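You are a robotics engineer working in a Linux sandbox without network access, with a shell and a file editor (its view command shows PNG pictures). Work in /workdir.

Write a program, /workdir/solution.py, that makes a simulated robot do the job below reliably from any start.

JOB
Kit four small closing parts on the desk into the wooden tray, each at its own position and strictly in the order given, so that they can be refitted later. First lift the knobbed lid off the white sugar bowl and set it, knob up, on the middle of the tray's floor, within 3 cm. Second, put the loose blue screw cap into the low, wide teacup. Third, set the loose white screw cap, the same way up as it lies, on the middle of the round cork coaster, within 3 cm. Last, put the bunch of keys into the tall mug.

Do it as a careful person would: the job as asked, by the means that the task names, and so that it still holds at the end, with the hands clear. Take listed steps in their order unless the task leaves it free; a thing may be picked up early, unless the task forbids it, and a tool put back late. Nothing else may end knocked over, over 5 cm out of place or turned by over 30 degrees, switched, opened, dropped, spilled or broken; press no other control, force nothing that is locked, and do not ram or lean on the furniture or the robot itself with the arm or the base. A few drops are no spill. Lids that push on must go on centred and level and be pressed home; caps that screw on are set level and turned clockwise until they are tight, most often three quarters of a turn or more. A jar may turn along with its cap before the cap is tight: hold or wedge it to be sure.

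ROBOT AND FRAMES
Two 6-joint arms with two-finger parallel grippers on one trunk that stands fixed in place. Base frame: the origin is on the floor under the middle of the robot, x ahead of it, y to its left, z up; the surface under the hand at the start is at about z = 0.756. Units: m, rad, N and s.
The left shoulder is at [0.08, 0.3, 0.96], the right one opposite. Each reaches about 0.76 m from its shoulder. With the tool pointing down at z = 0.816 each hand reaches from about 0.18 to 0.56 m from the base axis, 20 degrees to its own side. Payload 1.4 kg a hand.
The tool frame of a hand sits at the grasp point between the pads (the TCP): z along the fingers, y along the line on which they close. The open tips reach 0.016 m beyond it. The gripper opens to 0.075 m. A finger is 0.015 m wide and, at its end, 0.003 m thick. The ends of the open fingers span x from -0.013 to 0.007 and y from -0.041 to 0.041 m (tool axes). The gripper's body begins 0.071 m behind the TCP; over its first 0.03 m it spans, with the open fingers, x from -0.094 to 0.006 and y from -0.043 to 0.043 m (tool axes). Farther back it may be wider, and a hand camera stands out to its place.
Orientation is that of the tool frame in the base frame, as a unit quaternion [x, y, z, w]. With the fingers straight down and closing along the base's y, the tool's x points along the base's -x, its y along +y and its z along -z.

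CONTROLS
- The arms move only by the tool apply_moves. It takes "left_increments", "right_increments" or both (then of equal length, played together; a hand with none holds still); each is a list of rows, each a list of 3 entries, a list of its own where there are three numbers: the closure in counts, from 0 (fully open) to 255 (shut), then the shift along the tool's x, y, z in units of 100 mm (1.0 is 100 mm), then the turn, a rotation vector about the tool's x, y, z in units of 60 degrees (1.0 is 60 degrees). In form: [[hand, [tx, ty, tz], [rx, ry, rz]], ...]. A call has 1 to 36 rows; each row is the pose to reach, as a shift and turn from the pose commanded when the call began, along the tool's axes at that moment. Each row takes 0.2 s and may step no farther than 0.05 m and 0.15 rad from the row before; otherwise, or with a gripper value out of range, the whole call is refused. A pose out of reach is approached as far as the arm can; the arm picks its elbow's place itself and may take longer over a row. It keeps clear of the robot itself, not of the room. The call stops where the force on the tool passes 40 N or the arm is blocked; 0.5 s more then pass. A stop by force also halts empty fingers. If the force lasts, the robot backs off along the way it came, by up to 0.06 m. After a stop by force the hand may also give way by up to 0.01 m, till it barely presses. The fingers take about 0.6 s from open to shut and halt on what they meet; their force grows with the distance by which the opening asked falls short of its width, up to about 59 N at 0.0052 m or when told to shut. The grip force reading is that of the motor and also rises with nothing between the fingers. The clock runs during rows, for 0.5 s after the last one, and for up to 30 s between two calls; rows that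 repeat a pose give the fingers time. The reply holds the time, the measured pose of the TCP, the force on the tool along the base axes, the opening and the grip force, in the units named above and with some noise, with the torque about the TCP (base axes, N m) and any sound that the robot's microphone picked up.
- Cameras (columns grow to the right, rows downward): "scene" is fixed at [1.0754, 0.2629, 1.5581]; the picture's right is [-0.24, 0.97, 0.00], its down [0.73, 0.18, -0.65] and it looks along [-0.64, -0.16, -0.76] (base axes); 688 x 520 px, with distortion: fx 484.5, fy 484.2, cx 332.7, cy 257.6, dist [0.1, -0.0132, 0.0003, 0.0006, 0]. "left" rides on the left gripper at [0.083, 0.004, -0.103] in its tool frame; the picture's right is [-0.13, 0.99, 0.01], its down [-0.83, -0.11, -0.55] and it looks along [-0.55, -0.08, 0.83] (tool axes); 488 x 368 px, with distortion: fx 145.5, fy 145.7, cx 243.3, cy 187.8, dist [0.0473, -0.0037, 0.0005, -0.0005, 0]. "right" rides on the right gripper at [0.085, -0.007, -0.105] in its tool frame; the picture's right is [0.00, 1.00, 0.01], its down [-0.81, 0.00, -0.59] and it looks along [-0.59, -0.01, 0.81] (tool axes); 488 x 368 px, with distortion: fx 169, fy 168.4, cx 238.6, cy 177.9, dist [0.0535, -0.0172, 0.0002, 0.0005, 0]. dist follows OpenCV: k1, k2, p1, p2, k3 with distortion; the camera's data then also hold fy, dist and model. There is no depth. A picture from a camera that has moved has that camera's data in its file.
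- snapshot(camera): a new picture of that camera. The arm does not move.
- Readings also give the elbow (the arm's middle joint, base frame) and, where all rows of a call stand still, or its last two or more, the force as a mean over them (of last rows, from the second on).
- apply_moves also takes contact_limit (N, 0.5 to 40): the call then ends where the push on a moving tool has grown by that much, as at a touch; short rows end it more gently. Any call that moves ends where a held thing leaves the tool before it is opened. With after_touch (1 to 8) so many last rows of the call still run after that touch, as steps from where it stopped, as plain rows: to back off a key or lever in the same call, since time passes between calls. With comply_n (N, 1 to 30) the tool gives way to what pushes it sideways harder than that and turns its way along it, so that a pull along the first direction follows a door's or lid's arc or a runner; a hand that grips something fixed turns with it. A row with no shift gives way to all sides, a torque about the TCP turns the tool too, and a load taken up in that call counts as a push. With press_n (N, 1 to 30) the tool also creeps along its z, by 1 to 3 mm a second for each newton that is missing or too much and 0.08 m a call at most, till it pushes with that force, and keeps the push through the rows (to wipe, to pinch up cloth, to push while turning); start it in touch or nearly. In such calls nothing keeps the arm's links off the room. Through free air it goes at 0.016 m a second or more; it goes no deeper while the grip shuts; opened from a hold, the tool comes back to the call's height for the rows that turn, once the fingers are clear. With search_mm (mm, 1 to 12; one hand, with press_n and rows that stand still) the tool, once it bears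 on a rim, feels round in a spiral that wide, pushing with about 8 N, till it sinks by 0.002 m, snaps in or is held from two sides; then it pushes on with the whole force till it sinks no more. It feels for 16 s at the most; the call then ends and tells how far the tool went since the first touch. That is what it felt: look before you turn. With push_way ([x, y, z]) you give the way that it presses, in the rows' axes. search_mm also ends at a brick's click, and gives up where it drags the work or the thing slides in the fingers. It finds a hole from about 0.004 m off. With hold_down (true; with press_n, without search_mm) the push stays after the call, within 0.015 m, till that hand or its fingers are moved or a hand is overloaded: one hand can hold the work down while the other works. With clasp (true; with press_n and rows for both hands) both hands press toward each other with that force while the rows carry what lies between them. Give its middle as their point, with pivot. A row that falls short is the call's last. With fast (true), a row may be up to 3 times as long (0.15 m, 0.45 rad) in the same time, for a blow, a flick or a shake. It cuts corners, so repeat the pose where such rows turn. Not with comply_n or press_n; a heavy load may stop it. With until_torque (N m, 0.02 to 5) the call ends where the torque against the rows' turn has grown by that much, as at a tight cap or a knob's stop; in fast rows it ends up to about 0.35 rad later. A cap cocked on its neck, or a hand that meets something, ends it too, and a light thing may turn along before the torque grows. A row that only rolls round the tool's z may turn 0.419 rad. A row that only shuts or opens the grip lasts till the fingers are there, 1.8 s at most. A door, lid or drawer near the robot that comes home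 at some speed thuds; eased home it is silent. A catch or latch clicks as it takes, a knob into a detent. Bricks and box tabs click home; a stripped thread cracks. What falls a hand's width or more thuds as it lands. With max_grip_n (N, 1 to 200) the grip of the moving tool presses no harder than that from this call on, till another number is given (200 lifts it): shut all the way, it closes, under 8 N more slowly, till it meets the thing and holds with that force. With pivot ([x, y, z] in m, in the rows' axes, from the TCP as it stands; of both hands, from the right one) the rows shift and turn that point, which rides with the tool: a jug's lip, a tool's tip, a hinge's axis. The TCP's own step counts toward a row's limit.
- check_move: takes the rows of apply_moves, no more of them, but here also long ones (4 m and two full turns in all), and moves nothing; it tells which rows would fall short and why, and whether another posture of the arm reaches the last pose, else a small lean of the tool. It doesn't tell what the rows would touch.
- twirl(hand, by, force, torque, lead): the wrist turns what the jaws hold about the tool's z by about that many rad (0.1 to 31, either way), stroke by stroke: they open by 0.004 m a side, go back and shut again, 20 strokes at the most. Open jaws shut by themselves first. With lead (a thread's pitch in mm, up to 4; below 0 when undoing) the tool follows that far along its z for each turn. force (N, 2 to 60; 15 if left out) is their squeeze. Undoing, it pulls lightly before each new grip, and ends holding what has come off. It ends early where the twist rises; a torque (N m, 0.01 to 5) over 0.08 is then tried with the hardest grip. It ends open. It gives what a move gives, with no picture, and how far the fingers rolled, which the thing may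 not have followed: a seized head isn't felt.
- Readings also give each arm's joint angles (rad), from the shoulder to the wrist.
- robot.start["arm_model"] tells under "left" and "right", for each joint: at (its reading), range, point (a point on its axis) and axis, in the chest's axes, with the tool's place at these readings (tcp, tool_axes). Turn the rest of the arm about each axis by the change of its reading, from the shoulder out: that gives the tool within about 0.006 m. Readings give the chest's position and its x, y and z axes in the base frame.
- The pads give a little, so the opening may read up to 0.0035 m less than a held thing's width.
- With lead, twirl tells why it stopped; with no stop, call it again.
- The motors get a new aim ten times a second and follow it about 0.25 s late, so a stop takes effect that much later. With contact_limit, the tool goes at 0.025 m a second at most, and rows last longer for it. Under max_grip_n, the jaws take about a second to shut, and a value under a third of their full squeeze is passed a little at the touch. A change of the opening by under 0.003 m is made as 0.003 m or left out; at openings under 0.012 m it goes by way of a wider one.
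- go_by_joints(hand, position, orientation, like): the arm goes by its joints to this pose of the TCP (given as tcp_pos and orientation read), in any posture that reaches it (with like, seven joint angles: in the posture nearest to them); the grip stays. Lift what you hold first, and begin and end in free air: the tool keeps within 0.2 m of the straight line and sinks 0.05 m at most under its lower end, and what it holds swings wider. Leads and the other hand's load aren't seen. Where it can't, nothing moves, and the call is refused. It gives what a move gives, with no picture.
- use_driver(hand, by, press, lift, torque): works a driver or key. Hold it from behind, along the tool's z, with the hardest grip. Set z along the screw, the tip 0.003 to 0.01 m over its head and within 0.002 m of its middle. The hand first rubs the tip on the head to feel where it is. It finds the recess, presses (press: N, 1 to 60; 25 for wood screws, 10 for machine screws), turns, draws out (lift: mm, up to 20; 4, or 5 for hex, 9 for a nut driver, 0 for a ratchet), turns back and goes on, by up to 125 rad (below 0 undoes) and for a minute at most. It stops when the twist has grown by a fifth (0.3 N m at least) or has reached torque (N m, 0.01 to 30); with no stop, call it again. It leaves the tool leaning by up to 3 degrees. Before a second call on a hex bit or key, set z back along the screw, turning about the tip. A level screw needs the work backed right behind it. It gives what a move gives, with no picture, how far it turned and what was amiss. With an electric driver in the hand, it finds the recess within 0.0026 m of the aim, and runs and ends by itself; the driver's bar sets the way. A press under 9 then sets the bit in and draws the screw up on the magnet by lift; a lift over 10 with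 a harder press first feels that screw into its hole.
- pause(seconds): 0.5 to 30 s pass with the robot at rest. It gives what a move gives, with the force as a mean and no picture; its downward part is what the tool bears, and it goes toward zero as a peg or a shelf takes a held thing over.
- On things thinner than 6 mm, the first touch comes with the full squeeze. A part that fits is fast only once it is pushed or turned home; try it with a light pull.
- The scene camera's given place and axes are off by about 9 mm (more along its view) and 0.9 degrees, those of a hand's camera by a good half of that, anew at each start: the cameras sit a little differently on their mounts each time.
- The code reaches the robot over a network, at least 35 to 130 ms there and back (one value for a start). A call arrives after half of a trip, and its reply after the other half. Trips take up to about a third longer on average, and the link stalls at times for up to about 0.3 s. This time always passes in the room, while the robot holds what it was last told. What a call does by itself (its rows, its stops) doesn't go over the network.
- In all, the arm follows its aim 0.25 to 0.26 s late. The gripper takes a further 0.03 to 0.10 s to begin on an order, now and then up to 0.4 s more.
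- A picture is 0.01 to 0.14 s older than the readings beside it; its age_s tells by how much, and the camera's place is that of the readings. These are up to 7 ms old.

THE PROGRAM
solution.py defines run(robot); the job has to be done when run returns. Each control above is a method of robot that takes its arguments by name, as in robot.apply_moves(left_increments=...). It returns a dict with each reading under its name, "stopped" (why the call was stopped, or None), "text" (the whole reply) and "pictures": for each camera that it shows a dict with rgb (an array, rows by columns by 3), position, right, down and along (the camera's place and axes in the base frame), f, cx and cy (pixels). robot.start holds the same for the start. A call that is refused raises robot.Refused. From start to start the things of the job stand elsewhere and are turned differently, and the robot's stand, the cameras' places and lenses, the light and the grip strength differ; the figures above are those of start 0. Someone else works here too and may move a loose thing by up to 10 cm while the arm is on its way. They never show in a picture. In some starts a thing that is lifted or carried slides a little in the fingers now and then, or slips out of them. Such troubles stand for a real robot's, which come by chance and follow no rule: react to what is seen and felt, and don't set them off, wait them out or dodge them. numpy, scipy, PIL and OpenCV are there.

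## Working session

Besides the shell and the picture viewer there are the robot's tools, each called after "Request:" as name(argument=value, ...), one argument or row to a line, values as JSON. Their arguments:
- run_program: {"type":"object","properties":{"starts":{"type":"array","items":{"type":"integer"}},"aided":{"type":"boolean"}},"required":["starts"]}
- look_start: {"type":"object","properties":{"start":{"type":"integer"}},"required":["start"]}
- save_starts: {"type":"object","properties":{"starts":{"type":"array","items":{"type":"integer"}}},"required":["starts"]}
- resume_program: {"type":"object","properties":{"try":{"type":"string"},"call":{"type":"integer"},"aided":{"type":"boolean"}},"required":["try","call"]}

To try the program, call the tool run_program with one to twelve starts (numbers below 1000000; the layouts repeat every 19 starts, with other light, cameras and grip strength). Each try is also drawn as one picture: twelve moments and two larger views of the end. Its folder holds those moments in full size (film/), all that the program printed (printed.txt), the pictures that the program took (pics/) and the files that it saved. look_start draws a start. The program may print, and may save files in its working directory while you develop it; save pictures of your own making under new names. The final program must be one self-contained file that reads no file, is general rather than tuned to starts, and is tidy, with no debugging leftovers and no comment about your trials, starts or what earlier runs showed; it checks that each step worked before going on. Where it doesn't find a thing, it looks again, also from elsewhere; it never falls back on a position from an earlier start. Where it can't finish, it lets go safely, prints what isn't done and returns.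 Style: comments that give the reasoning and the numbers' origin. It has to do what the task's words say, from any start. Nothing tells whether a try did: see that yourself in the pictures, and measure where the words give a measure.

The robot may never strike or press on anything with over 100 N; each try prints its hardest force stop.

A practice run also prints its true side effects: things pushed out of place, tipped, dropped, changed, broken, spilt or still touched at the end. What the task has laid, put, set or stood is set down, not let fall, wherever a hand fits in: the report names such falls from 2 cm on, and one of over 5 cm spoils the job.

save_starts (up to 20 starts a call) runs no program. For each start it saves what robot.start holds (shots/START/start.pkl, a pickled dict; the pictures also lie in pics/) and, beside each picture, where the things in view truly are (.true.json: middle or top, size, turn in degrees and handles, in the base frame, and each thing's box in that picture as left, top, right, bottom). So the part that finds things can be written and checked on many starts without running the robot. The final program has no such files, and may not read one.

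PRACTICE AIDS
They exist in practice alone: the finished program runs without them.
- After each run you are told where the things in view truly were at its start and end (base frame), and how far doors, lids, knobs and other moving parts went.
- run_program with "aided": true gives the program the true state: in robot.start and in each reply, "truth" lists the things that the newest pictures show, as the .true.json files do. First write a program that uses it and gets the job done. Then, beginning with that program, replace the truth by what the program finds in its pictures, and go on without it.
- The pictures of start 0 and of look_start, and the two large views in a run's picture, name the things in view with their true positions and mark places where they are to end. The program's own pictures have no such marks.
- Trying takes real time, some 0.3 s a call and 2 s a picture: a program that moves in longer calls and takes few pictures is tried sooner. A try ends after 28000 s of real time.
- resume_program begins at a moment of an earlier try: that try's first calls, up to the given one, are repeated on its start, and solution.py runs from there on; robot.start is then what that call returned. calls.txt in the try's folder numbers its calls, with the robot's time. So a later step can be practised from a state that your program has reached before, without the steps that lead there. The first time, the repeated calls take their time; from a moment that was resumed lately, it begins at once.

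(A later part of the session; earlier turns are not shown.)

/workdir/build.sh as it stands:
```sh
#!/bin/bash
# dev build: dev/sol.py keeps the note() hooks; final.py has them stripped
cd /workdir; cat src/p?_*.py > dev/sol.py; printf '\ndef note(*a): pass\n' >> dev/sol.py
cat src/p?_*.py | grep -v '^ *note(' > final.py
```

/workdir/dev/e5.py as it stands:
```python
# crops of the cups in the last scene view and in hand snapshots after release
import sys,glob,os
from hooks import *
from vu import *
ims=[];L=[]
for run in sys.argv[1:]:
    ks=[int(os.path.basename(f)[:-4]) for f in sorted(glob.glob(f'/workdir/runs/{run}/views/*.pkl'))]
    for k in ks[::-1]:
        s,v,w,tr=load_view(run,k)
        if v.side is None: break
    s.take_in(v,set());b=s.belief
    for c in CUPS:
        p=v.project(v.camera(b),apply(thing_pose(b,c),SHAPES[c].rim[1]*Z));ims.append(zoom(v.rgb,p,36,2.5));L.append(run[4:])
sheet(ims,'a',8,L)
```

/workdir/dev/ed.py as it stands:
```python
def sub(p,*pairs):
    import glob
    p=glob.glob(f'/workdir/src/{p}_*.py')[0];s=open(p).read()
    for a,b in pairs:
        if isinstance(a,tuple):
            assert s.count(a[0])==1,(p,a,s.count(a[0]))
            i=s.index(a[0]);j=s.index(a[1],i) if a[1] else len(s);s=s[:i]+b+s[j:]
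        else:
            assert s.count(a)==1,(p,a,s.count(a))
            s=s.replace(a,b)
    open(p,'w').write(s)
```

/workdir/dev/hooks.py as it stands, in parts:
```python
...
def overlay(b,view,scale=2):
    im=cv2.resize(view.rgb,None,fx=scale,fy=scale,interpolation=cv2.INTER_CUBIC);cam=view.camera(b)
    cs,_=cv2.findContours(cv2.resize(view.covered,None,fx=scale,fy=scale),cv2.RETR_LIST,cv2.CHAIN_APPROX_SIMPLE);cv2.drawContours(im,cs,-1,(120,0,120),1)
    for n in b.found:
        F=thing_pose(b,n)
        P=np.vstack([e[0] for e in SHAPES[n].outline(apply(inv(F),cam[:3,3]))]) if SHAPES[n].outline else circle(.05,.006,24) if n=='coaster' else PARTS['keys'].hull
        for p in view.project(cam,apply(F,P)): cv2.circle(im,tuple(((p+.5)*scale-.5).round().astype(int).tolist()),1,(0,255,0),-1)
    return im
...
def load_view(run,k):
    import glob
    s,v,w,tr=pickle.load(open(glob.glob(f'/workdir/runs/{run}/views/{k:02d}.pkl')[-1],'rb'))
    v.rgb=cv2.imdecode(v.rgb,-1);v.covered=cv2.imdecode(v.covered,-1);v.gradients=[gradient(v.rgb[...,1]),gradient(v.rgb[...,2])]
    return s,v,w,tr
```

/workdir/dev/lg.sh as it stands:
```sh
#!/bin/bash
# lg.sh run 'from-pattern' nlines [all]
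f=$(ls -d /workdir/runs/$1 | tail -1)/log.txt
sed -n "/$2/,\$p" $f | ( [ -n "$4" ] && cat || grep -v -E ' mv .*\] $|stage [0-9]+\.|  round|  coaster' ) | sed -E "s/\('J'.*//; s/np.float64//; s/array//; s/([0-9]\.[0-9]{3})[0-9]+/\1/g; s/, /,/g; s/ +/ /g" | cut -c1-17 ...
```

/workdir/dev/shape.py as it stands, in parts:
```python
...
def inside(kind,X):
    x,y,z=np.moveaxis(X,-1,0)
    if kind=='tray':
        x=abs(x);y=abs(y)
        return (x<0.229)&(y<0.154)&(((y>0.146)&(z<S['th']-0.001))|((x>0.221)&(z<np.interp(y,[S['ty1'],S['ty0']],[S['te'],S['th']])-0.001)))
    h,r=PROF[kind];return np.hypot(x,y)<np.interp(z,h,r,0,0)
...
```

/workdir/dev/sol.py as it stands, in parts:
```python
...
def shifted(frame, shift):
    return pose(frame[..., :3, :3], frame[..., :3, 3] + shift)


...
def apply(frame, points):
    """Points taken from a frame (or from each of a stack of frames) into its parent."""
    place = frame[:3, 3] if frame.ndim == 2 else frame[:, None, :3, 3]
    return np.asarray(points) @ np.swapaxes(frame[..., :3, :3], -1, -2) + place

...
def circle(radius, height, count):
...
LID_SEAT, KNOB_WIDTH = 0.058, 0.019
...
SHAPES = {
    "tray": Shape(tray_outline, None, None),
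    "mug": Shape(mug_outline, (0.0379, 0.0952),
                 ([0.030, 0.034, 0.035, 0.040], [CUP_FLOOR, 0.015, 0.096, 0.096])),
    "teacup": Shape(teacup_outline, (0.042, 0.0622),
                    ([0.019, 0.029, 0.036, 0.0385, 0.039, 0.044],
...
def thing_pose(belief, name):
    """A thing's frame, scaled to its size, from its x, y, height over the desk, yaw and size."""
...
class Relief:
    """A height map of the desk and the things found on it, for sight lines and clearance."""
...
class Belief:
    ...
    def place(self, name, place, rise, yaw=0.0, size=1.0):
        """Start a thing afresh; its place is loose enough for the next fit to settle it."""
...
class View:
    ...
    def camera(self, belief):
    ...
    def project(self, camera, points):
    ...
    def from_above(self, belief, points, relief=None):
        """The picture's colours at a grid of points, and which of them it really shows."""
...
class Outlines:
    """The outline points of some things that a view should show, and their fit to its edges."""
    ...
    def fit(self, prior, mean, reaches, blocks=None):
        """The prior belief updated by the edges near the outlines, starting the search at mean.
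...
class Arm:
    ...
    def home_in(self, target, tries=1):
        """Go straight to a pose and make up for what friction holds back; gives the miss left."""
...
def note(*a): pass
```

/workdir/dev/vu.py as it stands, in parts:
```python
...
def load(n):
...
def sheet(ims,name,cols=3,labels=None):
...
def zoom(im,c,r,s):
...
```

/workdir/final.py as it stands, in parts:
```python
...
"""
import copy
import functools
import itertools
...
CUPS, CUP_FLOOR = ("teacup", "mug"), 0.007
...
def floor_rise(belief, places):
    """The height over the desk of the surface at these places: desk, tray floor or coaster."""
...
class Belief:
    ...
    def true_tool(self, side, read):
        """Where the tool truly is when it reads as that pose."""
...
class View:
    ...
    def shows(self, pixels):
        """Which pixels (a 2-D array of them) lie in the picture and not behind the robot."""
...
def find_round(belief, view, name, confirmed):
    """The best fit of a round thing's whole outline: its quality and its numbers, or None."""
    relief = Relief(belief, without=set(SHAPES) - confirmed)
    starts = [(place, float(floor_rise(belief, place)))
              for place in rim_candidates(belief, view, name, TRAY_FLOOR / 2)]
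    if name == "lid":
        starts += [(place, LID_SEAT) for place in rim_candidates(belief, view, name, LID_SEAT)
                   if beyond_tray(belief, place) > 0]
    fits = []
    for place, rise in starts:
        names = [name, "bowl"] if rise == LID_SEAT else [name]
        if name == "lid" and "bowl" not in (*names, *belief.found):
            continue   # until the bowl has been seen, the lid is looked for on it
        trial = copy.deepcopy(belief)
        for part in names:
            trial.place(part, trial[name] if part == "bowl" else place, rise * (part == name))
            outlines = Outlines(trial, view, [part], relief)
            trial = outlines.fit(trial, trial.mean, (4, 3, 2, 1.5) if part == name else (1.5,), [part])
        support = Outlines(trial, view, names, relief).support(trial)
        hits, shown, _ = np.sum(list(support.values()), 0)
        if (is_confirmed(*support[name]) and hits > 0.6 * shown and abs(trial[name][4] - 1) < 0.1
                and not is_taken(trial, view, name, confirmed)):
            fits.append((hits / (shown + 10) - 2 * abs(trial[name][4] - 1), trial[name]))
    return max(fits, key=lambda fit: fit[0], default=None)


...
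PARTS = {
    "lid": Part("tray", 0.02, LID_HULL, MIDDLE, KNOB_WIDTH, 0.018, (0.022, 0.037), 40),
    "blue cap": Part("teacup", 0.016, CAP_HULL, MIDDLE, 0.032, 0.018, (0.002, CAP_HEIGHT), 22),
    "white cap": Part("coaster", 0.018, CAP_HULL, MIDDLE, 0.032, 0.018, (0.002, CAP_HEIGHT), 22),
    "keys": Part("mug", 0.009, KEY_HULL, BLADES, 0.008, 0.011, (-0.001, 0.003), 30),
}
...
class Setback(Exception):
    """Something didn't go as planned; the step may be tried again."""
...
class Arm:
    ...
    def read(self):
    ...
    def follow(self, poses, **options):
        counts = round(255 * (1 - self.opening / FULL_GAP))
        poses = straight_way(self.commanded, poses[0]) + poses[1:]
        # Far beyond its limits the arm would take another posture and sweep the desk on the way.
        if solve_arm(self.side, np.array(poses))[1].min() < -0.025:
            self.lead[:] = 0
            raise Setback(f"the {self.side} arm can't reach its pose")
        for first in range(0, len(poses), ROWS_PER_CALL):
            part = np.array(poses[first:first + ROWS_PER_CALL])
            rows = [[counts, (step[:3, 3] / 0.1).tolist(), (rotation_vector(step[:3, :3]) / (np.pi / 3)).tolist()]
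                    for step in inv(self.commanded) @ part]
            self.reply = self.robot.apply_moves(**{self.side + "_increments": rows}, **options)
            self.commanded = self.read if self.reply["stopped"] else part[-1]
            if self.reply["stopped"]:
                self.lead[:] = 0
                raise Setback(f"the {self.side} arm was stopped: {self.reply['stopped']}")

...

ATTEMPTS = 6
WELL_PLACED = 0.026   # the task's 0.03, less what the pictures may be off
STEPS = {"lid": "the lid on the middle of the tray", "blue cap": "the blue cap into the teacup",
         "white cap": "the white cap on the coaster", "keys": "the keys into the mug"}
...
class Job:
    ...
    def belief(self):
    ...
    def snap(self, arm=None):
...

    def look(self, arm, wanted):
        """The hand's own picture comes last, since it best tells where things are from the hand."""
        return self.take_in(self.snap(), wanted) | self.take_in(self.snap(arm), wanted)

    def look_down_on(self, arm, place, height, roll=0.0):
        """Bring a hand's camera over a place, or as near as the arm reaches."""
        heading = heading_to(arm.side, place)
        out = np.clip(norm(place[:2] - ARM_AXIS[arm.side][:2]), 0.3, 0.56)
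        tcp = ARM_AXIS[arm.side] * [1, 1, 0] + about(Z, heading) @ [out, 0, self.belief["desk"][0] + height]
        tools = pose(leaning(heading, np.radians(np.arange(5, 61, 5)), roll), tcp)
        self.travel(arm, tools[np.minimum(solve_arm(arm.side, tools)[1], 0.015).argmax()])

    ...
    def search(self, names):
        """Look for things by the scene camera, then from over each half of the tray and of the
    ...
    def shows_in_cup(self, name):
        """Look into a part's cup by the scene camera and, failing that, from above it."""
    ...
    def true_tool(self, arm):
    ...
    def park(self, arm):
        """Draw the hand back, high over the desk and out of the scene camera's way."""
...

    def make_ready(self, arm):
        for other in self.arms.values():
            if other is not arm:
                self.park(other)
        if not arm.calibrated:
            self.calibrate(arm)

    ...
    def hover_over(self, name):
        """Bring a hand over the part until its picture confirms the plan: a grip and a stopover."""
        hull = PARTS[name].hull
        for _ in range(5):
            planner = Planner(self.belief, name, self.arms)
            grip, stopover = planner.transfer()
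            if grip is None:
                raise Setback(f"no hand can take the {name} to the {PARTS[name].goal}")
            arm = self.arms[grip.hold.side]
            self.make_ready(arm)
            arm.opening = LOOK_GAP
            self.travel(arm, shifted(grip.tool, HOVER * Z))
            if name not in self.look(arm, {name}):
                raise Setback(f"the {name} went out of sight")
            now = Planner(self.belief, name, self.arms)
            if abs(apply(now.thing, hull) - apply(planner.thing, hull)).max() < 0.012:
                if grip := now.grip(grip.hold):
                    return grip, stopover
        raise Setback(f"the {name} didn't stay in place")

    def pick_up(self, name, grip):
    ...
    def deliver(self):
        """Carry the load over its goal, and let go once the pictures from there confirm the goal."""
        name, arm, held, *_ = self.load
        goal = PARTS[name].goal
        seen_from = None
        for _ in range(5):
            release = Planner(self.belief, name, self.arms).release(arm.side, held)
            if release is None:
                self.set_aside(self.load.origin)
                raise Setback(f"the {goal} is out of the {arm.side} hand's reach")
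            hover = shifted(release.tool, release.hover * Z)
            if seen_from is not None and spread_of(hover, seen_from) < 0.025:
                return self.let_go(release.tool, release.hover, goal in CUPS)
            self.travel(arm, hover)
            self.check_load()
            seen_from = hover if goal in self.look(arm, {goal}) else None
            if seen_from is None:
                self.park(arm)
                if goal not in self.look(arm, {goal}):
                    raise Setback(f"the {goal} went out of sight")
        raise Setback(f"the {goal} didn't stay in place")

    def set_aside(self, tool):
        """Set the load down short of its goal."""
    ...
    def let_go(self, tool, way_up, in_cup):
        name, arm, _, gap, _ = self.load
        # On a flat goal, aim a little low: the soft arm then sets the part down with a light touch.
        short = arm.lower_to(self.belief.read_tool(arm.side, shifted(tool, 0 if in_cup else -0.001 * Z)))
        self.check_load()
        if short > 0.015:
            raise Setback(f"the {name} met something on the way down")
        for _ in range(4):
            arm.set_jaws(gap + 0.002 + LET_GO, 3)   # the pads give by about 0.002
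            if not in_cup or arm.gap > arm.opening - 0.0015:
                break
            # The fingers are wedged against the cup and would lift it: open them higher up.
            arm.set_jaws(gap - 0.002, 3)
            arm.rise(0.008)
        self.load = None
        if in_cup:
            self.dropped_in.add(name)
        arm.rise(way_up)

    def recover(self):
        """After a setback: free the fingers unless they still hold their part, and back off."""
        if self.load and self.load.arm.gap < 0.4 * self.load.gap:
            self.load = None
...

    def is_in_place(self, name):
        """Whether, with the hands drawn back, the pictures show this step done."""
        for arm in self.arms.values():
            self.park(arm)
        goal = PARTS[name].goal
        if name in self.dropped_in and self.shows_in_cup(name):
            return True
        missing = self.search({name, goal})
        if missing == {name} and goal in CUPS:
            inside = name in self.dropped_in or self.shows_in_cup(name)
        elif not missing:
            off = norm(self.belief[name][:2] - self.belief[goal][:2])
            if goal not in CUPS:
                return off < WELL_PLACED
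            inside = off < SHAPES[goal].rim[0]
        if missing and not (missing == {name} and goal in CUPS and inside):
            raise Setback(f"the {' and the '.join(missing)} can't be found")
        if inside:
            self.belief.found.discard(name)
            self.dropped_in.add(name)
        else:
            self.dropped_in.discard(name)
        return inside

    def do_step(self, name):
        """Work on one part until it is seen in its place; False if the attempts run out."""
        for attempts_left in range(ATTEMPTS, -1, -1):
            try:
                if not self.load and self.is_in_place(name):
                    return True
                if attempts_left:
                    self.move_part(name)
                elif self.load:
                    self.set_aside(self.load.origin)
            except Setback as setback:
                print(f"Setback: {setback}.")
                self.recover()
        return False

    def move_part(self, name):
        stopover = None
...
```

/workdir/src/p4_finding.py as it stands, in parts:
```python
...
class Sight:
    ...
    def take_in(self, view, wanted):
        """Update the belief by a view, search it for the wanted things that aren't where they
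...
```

```bash
cd /workdir/dev; ./lg.sh 013_start51 'RELEASE white' 26 all | grep -v VIEW | cut -c1-120; echo; ./lg.sh 013_start43 'RELEASE blue' 30 all | tail -14| cut -c1-120; python3 e5.py 013_start52 013_start43 013_start50 013_start49
```

```text
 183 RELEASE white cap (0.63,'lean 43 head -3 at [649.3,109.5,804.2]',45.0)
 186 mv l 10 t140.5 at [657.3,103.0,866.9] lag [3.9,9.8,-1.3,-0.7,-1.2,-5.7] gap 0.031 F [-13.8,4.8,0.1] 
 187 coaster 0.660 [0.657 0.111]
 188 coaster 0.275 [0.657 0.107]
 188 RELEASE white cap (0.54,'lean 43 head -3 at [644.4,113.5,804.6]',45.0)
 189 mv l 1 t142.0 at [649.6,106.6,855.7] lag [-6.4,-19.1,2.7,1.7,-0.1,11.2] gap 0.031 F [6.9,-3.1,-0.8] 
 190 mv l 1 t142.8 at [651.4,105.9,869.4] lag [-4.9,-14.3,4.2,1.5,0.4,8.7] gap 0.031 F [5.0,-2.0,-1.9] 
 191 mv l 1 t143.7 at [650.9,106.7,867.9] lag [-2.6,-10.4,3.8,1.9,0.2,7.7] gap 0.031 F [-3.2,1.4,-0.9] 
 191 stage 50.9 [0.4,-0.2,-1.0]
 192 mv l 1 t144.5 at [652.9,105.6,865.6] lag [4.9,1.0,2.7,-0.1,1.3,-0.9] gap 0.031 F [1.0,-0.4,1.4] 
 192 mv l 1 t145.3 at [652.5,105.7,864.1] lag [7.6,16.5,2.4,-1.3,2.0,-9.0] gap 0.031 F [4.0,-2.1,1.4] 
 192 stage 40.0 [-1.2,0.8,-8.1]
 194 mv l 7 t147.3 at [650.9,106.3,898.6] lag [-7.7,-17.6,1.1,1.6,-0.6,13.5] gap 0.031 F [-1.6,0.7,-3.0] 
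 195 RELEASE white cap (0.75,'lean 43 head -3 at [644.4,113.5,804.6]',45.0)
 197 mv l 3 t149.0 at [653.8,106.3,871.7] lag [4.6,17.4,0.5,-2.5,0.1,-9.8] gap 0.031 F [-8.1,2.7,1.0] 
 198 coaster 0.705 [0.657 0.111]
 199 coaster 0.303 [0.655 0.109]
 200 RELEASE white cap (0.56,'lean 43 head -3 at [644.2,113.6,804.9]',45.0)
 201 mv l 1 t150.6 at [650.8,107.1,869.3] lag [-2.7,2.3,1.2,1.0,1.4,2.4] gap 0.031 F [-8.4,3.6,-0.5] 
 202 mv l 1 t151.4 at [650.8,108.4,870.9] lag [-5.4,2.8,2.4,2.0,1.5,3.2] gap 0.031 F [-3.3,0.7,-1.3] 
 203 mv l 1 t152.2 at [652.9,108.0,874.8] lag [-1.7,7.5,4.2,0.9,1.9,0.1] gap 0.031 F [-3.7,0.9,-0.3] 
 203 stage 55.9 [-1.1,0.5,-3.1]

 148 mv r 1 t105.6 at [486.9,-40.0,821.3] lag [-8.5,7.5,5.3,-1.7,-1.0,-7.1] gap 0.031 F [-5.7,-3.9,2.2] 
 148 mv r 1 t106.3 at [485.3,-41.1,815.1] lag [-7.3,10.1,0.6,-1.7,-1.5,-6.6] gap 0.031 F [1.1,1.3,1.5] 
 148 stage 11.0 [0.0,-0.5,0.6]
 149 mv r 1 t107.2 at [484.9,-40.6,810.5] lag [-9.1,10.0,-1.6,-1.3,-2.0,-8.0] gap 0.031 F [5.0,2.4,1.5] 
 149 stage 5.0 [0.4,-1.0,-0.8]
 150 mv r 1 t108.0 at [483.3,-42.4,801.6] lag [-2.5,2.7,0.3,0.8,-1.2,-4.9] gap 0.031 F [-4.2,-2.9,0.5] 
 151 mv r 1 t108.7 at [484.3,-42.8,801.8] lag [1.8,-2.6,4.0,1.8,0.1,-2.0] gap 0.031 F [-4.9,-2.4,-0.7] 
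 151 stage 0 [1.0,1.2,2.9]
 151 DOWN blue cap lean 16 head 1 at [485.0,-38.2,803.7] desk [758.3]
 153 mv r 4 t110.3 at [484.7,-42.7,801.9] lag [1.8,-0.6,4.0,1.4,-0.0,-2.1] gap 0.038 F [-3.1,-1.6,0.5] 
 153 DOWN blue cap lean 16 head 1 at [485.4,-38.1,803.8] desk [758.3]
 156 mv r 9 t112.6 at [480.5,-44.9,853.6] lag [14.4,-22.1,-2.2,4.2,2.2,12.3] gap 0.038 F [0.5,-0.2,-3.3] 
 159 mv r 18 t116.8 at [280.9,-296.9,1019.9] lag [9.4,-7.1,5.3,-0.9,-3.1,0.1] gap 0.038 F [4.0,1.4,2.6] 
 160 VIEW 18 scene miss seen bo li mu te tr wh desk [758.2] {'teacup': [493.4,-37.6,8.6]} 
```

View /workdir/v/a.png

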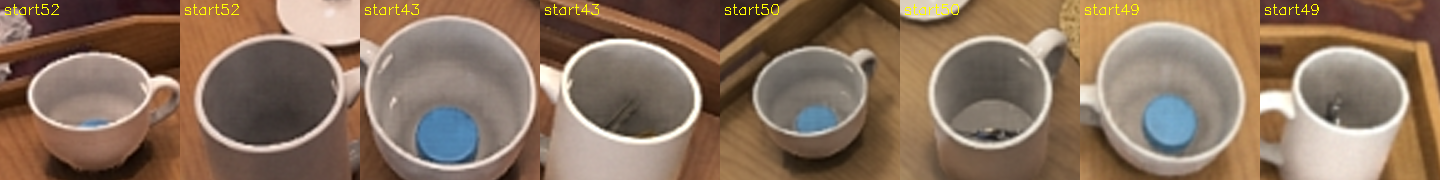

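```bash
cd /workdir/dev; tail -12 ../runs/013_start52/log.txt | grep -E 'VIEW|DOWN' | cut -c1-100; k=$(ls ../runs/013_start52/views | tail -1 | cut -c1-2); python3 - <<E
from hooks import *
from vu import *
ims=[]
s,v,w,tr=load_view('013_start52',$k);s.take_in(v,set(w));ims.append(overlay(s.belief,v,1))
for k in (9,11):
    s,v,w,tr=load_view('013_start44',k);s.take_in(v,set(w));b=s.belief
    p=v.project(v.camera(b),thing_pose(b,'lid')[:3,3]);ims.append(zoom(v.rgb,p,45,4))
sheet(ims,'a',3)
E
grep -h -A3 'DOWN lid' ../runs/013_start44/log.txt | grep round | cut -c1-200; grep -h 'round.*lid' ../runs/01[23]_*/log.txt | grep -o "'lid': ([0-9.]*, [^)]*)" | sed -E 's/.*\(([0-9.]+),.* ([-0-9.]+)\]\)/\1@\2/' | tr '\n' ' '
```

```text
 257 DOWN keys lean 84 head 36 at [740.6, -37.9, 888.2] desk [766.8]
 258 DOWN keys lean 84 head 36 at [740.6, -37.8, 888.5] desk [766.8]
 264 VIEW 31 scene miss  seen bo li mu te tr wh  desk [766.8] {'mug': [756.8, -53.9, 9.0]} 
 267 VIEW 32 right miss  seen li mu te tr  desk [766.9] {'mug': [756.8, -53.7, 9.0]} ('J', [0.5, -0.
  80   round {'lid': (0.8, [372.7, -53.1, 58.0])}
0.75@58.0 0.75@58.0 0.79@8.8 0.74@58.0 0.74@58.0 0.74@58.0 0.8@8.8 0.79@58.0 0.79@58.0 0.79@58.0 0.8@8.8 0.76@58.0 0.79@8.8 0.74@58.0 0.74@58.0 0.74@58.0 0.79@8.8 0.74@58.0 0.74@58.0 0.79@8.8 0.74@58.0 0.79@8.8 0.77@58.0 0.77@58.0 0.79@8.8 0.8@58.0 0.8@58.0 0.8@58.0 0.74@58.0 0.79@8.8 0.76@58.0 0.76@58.0 0.8@8.8 0.79@58.0 0.79@58.0 0.79@58.0 0.8@8.8 0.73@58.0 0.73@58.0 0.73@58.0 0.8@8.8 0.75@58.0 0.75@58.0 0.75@58.0 0.79@8.8 0.73@58.1 0.73@58.1 0.73@58.1 0.79@8.8 0.73@58.1 0.73@58.1 0.73@58.1 0.75@8.8 
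```

View /workdir/v/a.png

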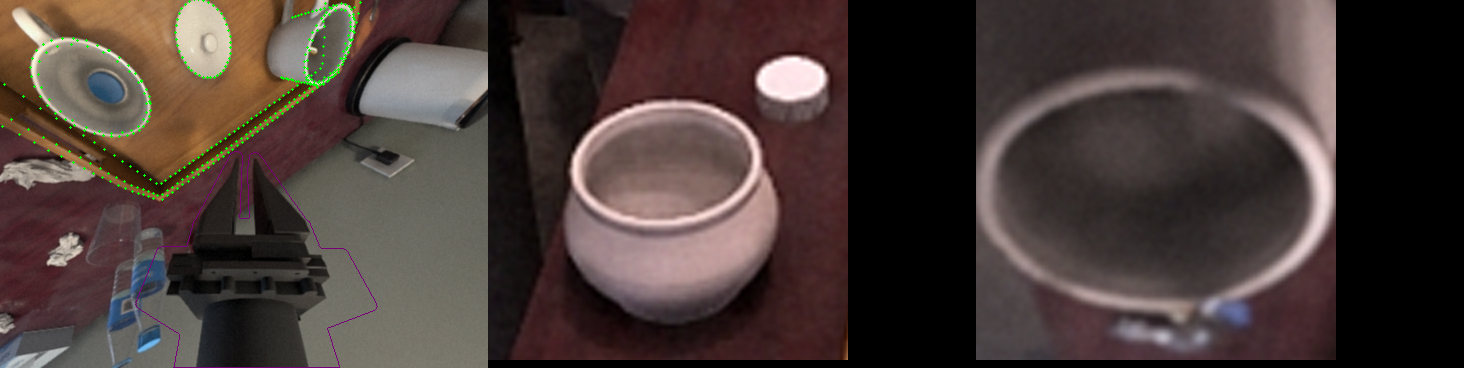

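```bash
cd /workdir/dev; python3 - <<'E'
from ed import sub
sub('p4',('def find_round(','''def hollowness(belief, view, name):
    """By what share a round thing is darker a little inside its rim than on it."""
    radius, height = SHAPES[name].rim
    rings = [circle(radius - inward, height, 36) for inward in (0.001, 0.002, 0.003, 0.008)]
    rgb, shown = view.from_above(belief, apply(thing_pose(belief, name), rings))
    grey = rgb.mean(2)[:, shown.all(0)] + 1
    return 1 - np.median(grey[-1] / grey[:-1].max(0)) if grey.size else 0


def find_round('''))
sub('p6',('''                if miss[2] < -0.007:
                    break
''','''                if miss[2] < -0.007 and self.home_in(shifted(target, stage * Z), 2)[2] < -0.007:
                    break   # more than friction holds it up
'''))
sub('p7',('[0.04, -0.085, 0]','[0.04, -0.05, 0]'))
E
cd ..; ./build.sh; cd dev; cat > e7.py <<'E'
import sys,glob,os
from hooks import *
R={}
for run in sys.argv[1:]:
  for f in sorted(glob.glob(f'/workdir/runs/{run}/views/*.pkl'))[1:26]:
    k=int(os.path.basename(f)[:-4]);s,v,w,tr=load_view(run,k)
    if v.side is None and k%4!=1: continue
    seen=s.take_in(v,set());b=s.belief;c='h' if v.side else 's'
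    for n in seen&{'lid','white cap','teacup'}: R.setdefault(n+c,[]).append(hollowness(b,v,n))
    if 'bowl' in seen and ('lid' not in b.found or b['lid'][2]<0.03):
        b.place('lid',b['bowl'],LID_SEAT);o=Outlines(b,v,['lid'],Relief(b,['bowl']));b=o.fit(b,b.mean,(4,3,2,1.5),['lid']);R.setdefault('open'+c,[]).append(hollowness(b,v,'lid'))
for k,v in sorted(R.items()): print(k,len(v),np.quantile(v,[0,.1,.5,.9,1]).round(2))
E
export OMP_NUM_THREADS=1; (python3 e7.py 013_start39 013_start40 013_start42 013_start43 013_start46 > /tmp/a.txt 2>&1 &  python3 e7.py 013_start47 013_start48 013_start50 013_start51 013_start52 > /tmp/b.txt 2>&1; wait); cat /tmp/a.txt /tmp/b.txt
```

```text
lidh 43 [-0.07 -0.01  0.    0.02  0.09]
lids 14 [-0.01 -0.    0.01  0.03  0.03]
openh 19 [0.   0.04 0.34 0.47 0.5 ]
opens 14 [0.32 0.33 0.4  0.44 0.46]
teacuph 42 [-0.    0.1   0.21  0.28  0.32]
teacups 19 [0.16 0.2  0.25 0.28 0.28]
white caph 23 [-0.14 -0.08  0.    0.06  0.09]
white caps 18 [-0.01  0.    0.02  0.05  0.12]
lidh 44 [-0.04 -0.02  0.    0.02  0.08]
lids 12 [0.   0.   0.01 0.01 0.02]
openh 21 [-0.06  0.19  0.33  0.41  0.48]
opens 12 [0.33 0.34 0.4  0.44 0.44]
teacuph 39 [0.04 0.17 0.23 0.3  0.36]
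teacups 17 [0.18 0.21 0.25 0.27 0.28]
white caph 23 [-0.14 -0.11 -0.01  0.06  0.15]
white caps 16 [0.   0.01 0.02 0.04 0.05]
```

```bash
cd /workdir/dev; python3 - <<'E'
from ed import sub
sub('p1',('import copy\n','import contextlib\nimport copy\n'))
sub('p4',('''        support = Outlines(trial, view, names, relief).support(trial)
''','''        if name == "lid" and hollowness(trial, view, name) > 0.15:
            continue   # the lid stays under 0.1; the open bowl has the same rim and about 0.4
        support = Outlines(trial, view, names, relief).support(trial)
'''))
sub('p6',('''            self.reply = self.robot.apply_moves(**{self.side + "_increments": rows}, **options)
''','''            try:
                self.reply = self.robot.apply_moves(**{self.side + "_increments": rows}, **options)
            except self.robot.Refused as refusal:
                raise Setback(f"a move of the {self.side} arm was refused: {refusal}") from refusal
'''))
sub('p7',(('    def look(self','    def look_down_on'),'''    def sees(self, arm, name):
        """Whether a thing shows. The hand's own picture best tells where it is from the hand."""
        seen = self.take_in(self.snap(), ())
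        seen |= self.take_in(self.snap(arm), {name} - seen)
        return name in seen or name in self.take_in(self.snap(), {name})

'''),
('if name not in self.look(arm, {name}):','if not self.sees(arm, name):'),
('hover if goal in self.look(arm, {goal}) else','hover if self.sees(arm, goal) else'),
('if goal not in self.look(arm, {goal}):','if not self.sees(arm, goal):'),
('name, arm, _, gap, _ = self.load','name, arm, held, gap, _ = self.load'),
('''            self.dropped_in.add(name)
        note("down"''','''            self.dropped_in.add(name)
        else:
            thing = self.true_tool(arm) @ held
            self.belief.place(name, thing[:3, 3], float(floor_rise(self.belief, thing[:3, 3])),
                              np.arctan2(thing[1, 0], thing[0, 0]))
        note("down"'''),
(('    def is_in_place',None),'''    def is_in_place(self, name):
        """Whether, with the hands drawn back, the pictures show this step done."""
        self.park_all()
        goal = PARTS[name].goal
        if name in self.dropped_in and self.shows_in_cup(name):
            return True
        missing = self.search({name, goal})
        # A cup's wall can hide a part: one that was let go of in there and is nowhere else is inside.
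        if missing == {name} and goal in CUPS and (name in self.dropped_in or self.shows_in_cup(name)):
            off = 0
        elif missing:
            raise Setback(f"the {' and the '.join(missing)} can't be found")
        else:
            off = norm(self.belief[name][:2] - self.belief[goal][:2])
        note("off", name, off)
        if goal in CUPS and off < SHAPES[goal].rim[0]:
            self.belief.found.discard(name)
            self.dropped_in.add(name)
            return True
        self.dropped_in.discard(name)
        return off < WELL_PLACED

    def advance(self, name):
        """True if the part is in its place. If not, take it there or to a stopover."""
        stopover = None
        if not self.load:
            if self.is_in_place(name):
                return True
            grip, stopover = self.hover_over(name)
            self.pick_up(name, grip)
        if stopover is None:
            self.deliver()
        else:
            self.set_aside(stopover)
        return False

    def attempt(self, action, *arguments):
        """The action's result; on a setback, tell of it, back off and give False."""
        try:
            return action(*arguments)
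        except Setback as setback:
            print(f"Setback: {setback}.")
        with contextlib.suppress(Setback):
            self.recover()
        return False

    def do_step(self, name):
        """Work on one part until it is seen in its place; False if the attempts run out."""
        if any(self.attempt(self.advance, name) for _ in range(ATTEMPTS)):
            return True
        if self.load:
            self.attempt(self.set_aside, self.load.origin)
            return False
        return self.attempt(self.is_in_place, name)


def run(robot):
    job = Job(robot)
    # The order is strict, so a step that fails ends the job.
    done = list(itertools.takewhile(job.do_step, STEPS))
    # Later work or somebody else may have undone an earlier step.
    done = [name for name in done if name == "keys" or job.do_step(name)]
    job.attempt(job.park_all)
    undone = [text for name, text in STEPS.items() if name not in done]
    print("Not done: " + "; ".join(undone) + "." if undone else "All four parts are kitted.")
'''),
('''    def make_ready(self, arm):
        for other in self.arms.values():
            if other is not arm:
                self.park(other)
''','''    def park_all(self, but=None):
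        for arm in self.arms.values():
            if arm is not but:
                self.park(arm)

    def make_ready(self, arm):
        self.park_all(but=arm)
'''),
('ATTEMPTS = 6','ATTEMPTS = 8'))
E
cd ..; ./build.sh; python3 -m pyflakes final.py 2>&1 | head; cat > dev/score.py <<'E'
# one line per run: setbacks, relays, offsets
import sys,glob,re
for d in sorted(glob.glob(f'/workdir/runs/{sys.argv[1]}_*')):
    L=open(d+'/log.txt').read()
    print(d[-9:],'relay',L.count('STOP'),'thud',L.count('thud'),'off',[round(float(x)*1000) for x in re.findall(r' off [a-z ]+ ([0-9.]+)',L) if float(x)<0.05],'maxF',max(round(sum(float(v)**2 for v in f.split(','))**.5) for f in re.findall(r' F \[(.*?)\]',L)),'rel',re.findall(r'RELEASE (\w)\w* ?\w* \(([0-9.]+)',L)[1::2],L.splitlines()[-1][:5])
E
python3 dev/score.py 013 | tr -d "',"
```

```text
python3.13: No module named pyflakes
3_start39 relay 0 thud 0 off [7 2] maxF 16 rel [(l 0.36) (b 4.42) (w 0.45) (k 0.9)]  302 
3_start40 relay 0 thud 0 off [21 3] maxF 16 rel [(l 1.89) (b 1.78) (w 0.15) (k 1.33)]  249 
3_start42 relay 0 thud 0 off [1 5] maxF 14 rel [(l 0.15) (b 0.66) (w 0.22) (k 0.46)]  274 
3_start43 relay 0 thud 0 off [1 1] maxF 14 rel [(l 0.09) (b 0.86) (w 0.16) (k 0.5)]  271 
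3_start44 relay 0 thud 0 off [] maxF 15 rel [(l 0.15)]  204 
3_start46 relay 0 thud 0 off [1 6] maxF 18 rel [(l 0.39) (b 0.52) (w 0.77) (k 1.53)]  232 
3_start47 relay 0 thud 0 off [5 4] maxF 16 rel [(l 0.11) (b 0.52) (w 0.35) (k 0.54)]  249 
3_start48 relay 0 thud 0 off [0 6] maxF 14 rel [(l 0.12) (b 6.1) (w 0.14) (k 0.9)]  292 
3_start49 relay 0 thud 0 off [0 1] maxF 14 rel [(l 0.12) (b 2.94) (w 0.13) (k 0.86)]  277 
3_start50 relay 0 thud 0 off [2 3] maxF 14 rel [(l 0.28) (b 0.73) (w 0.37) (k 0.49)]  265 
3_start51 relay 1 thud 0 off [7 9] maxF 16 rel [(l 0.32) (b 0.79) (w 0.54) (w 0.56) (k 0.71)]  338 
3_start52 relay 0 thud 0 off [1 11] maxF 16 rel [(l 0.57) (b 0.57) (w 0.93) (k 0.86)]  270 
```

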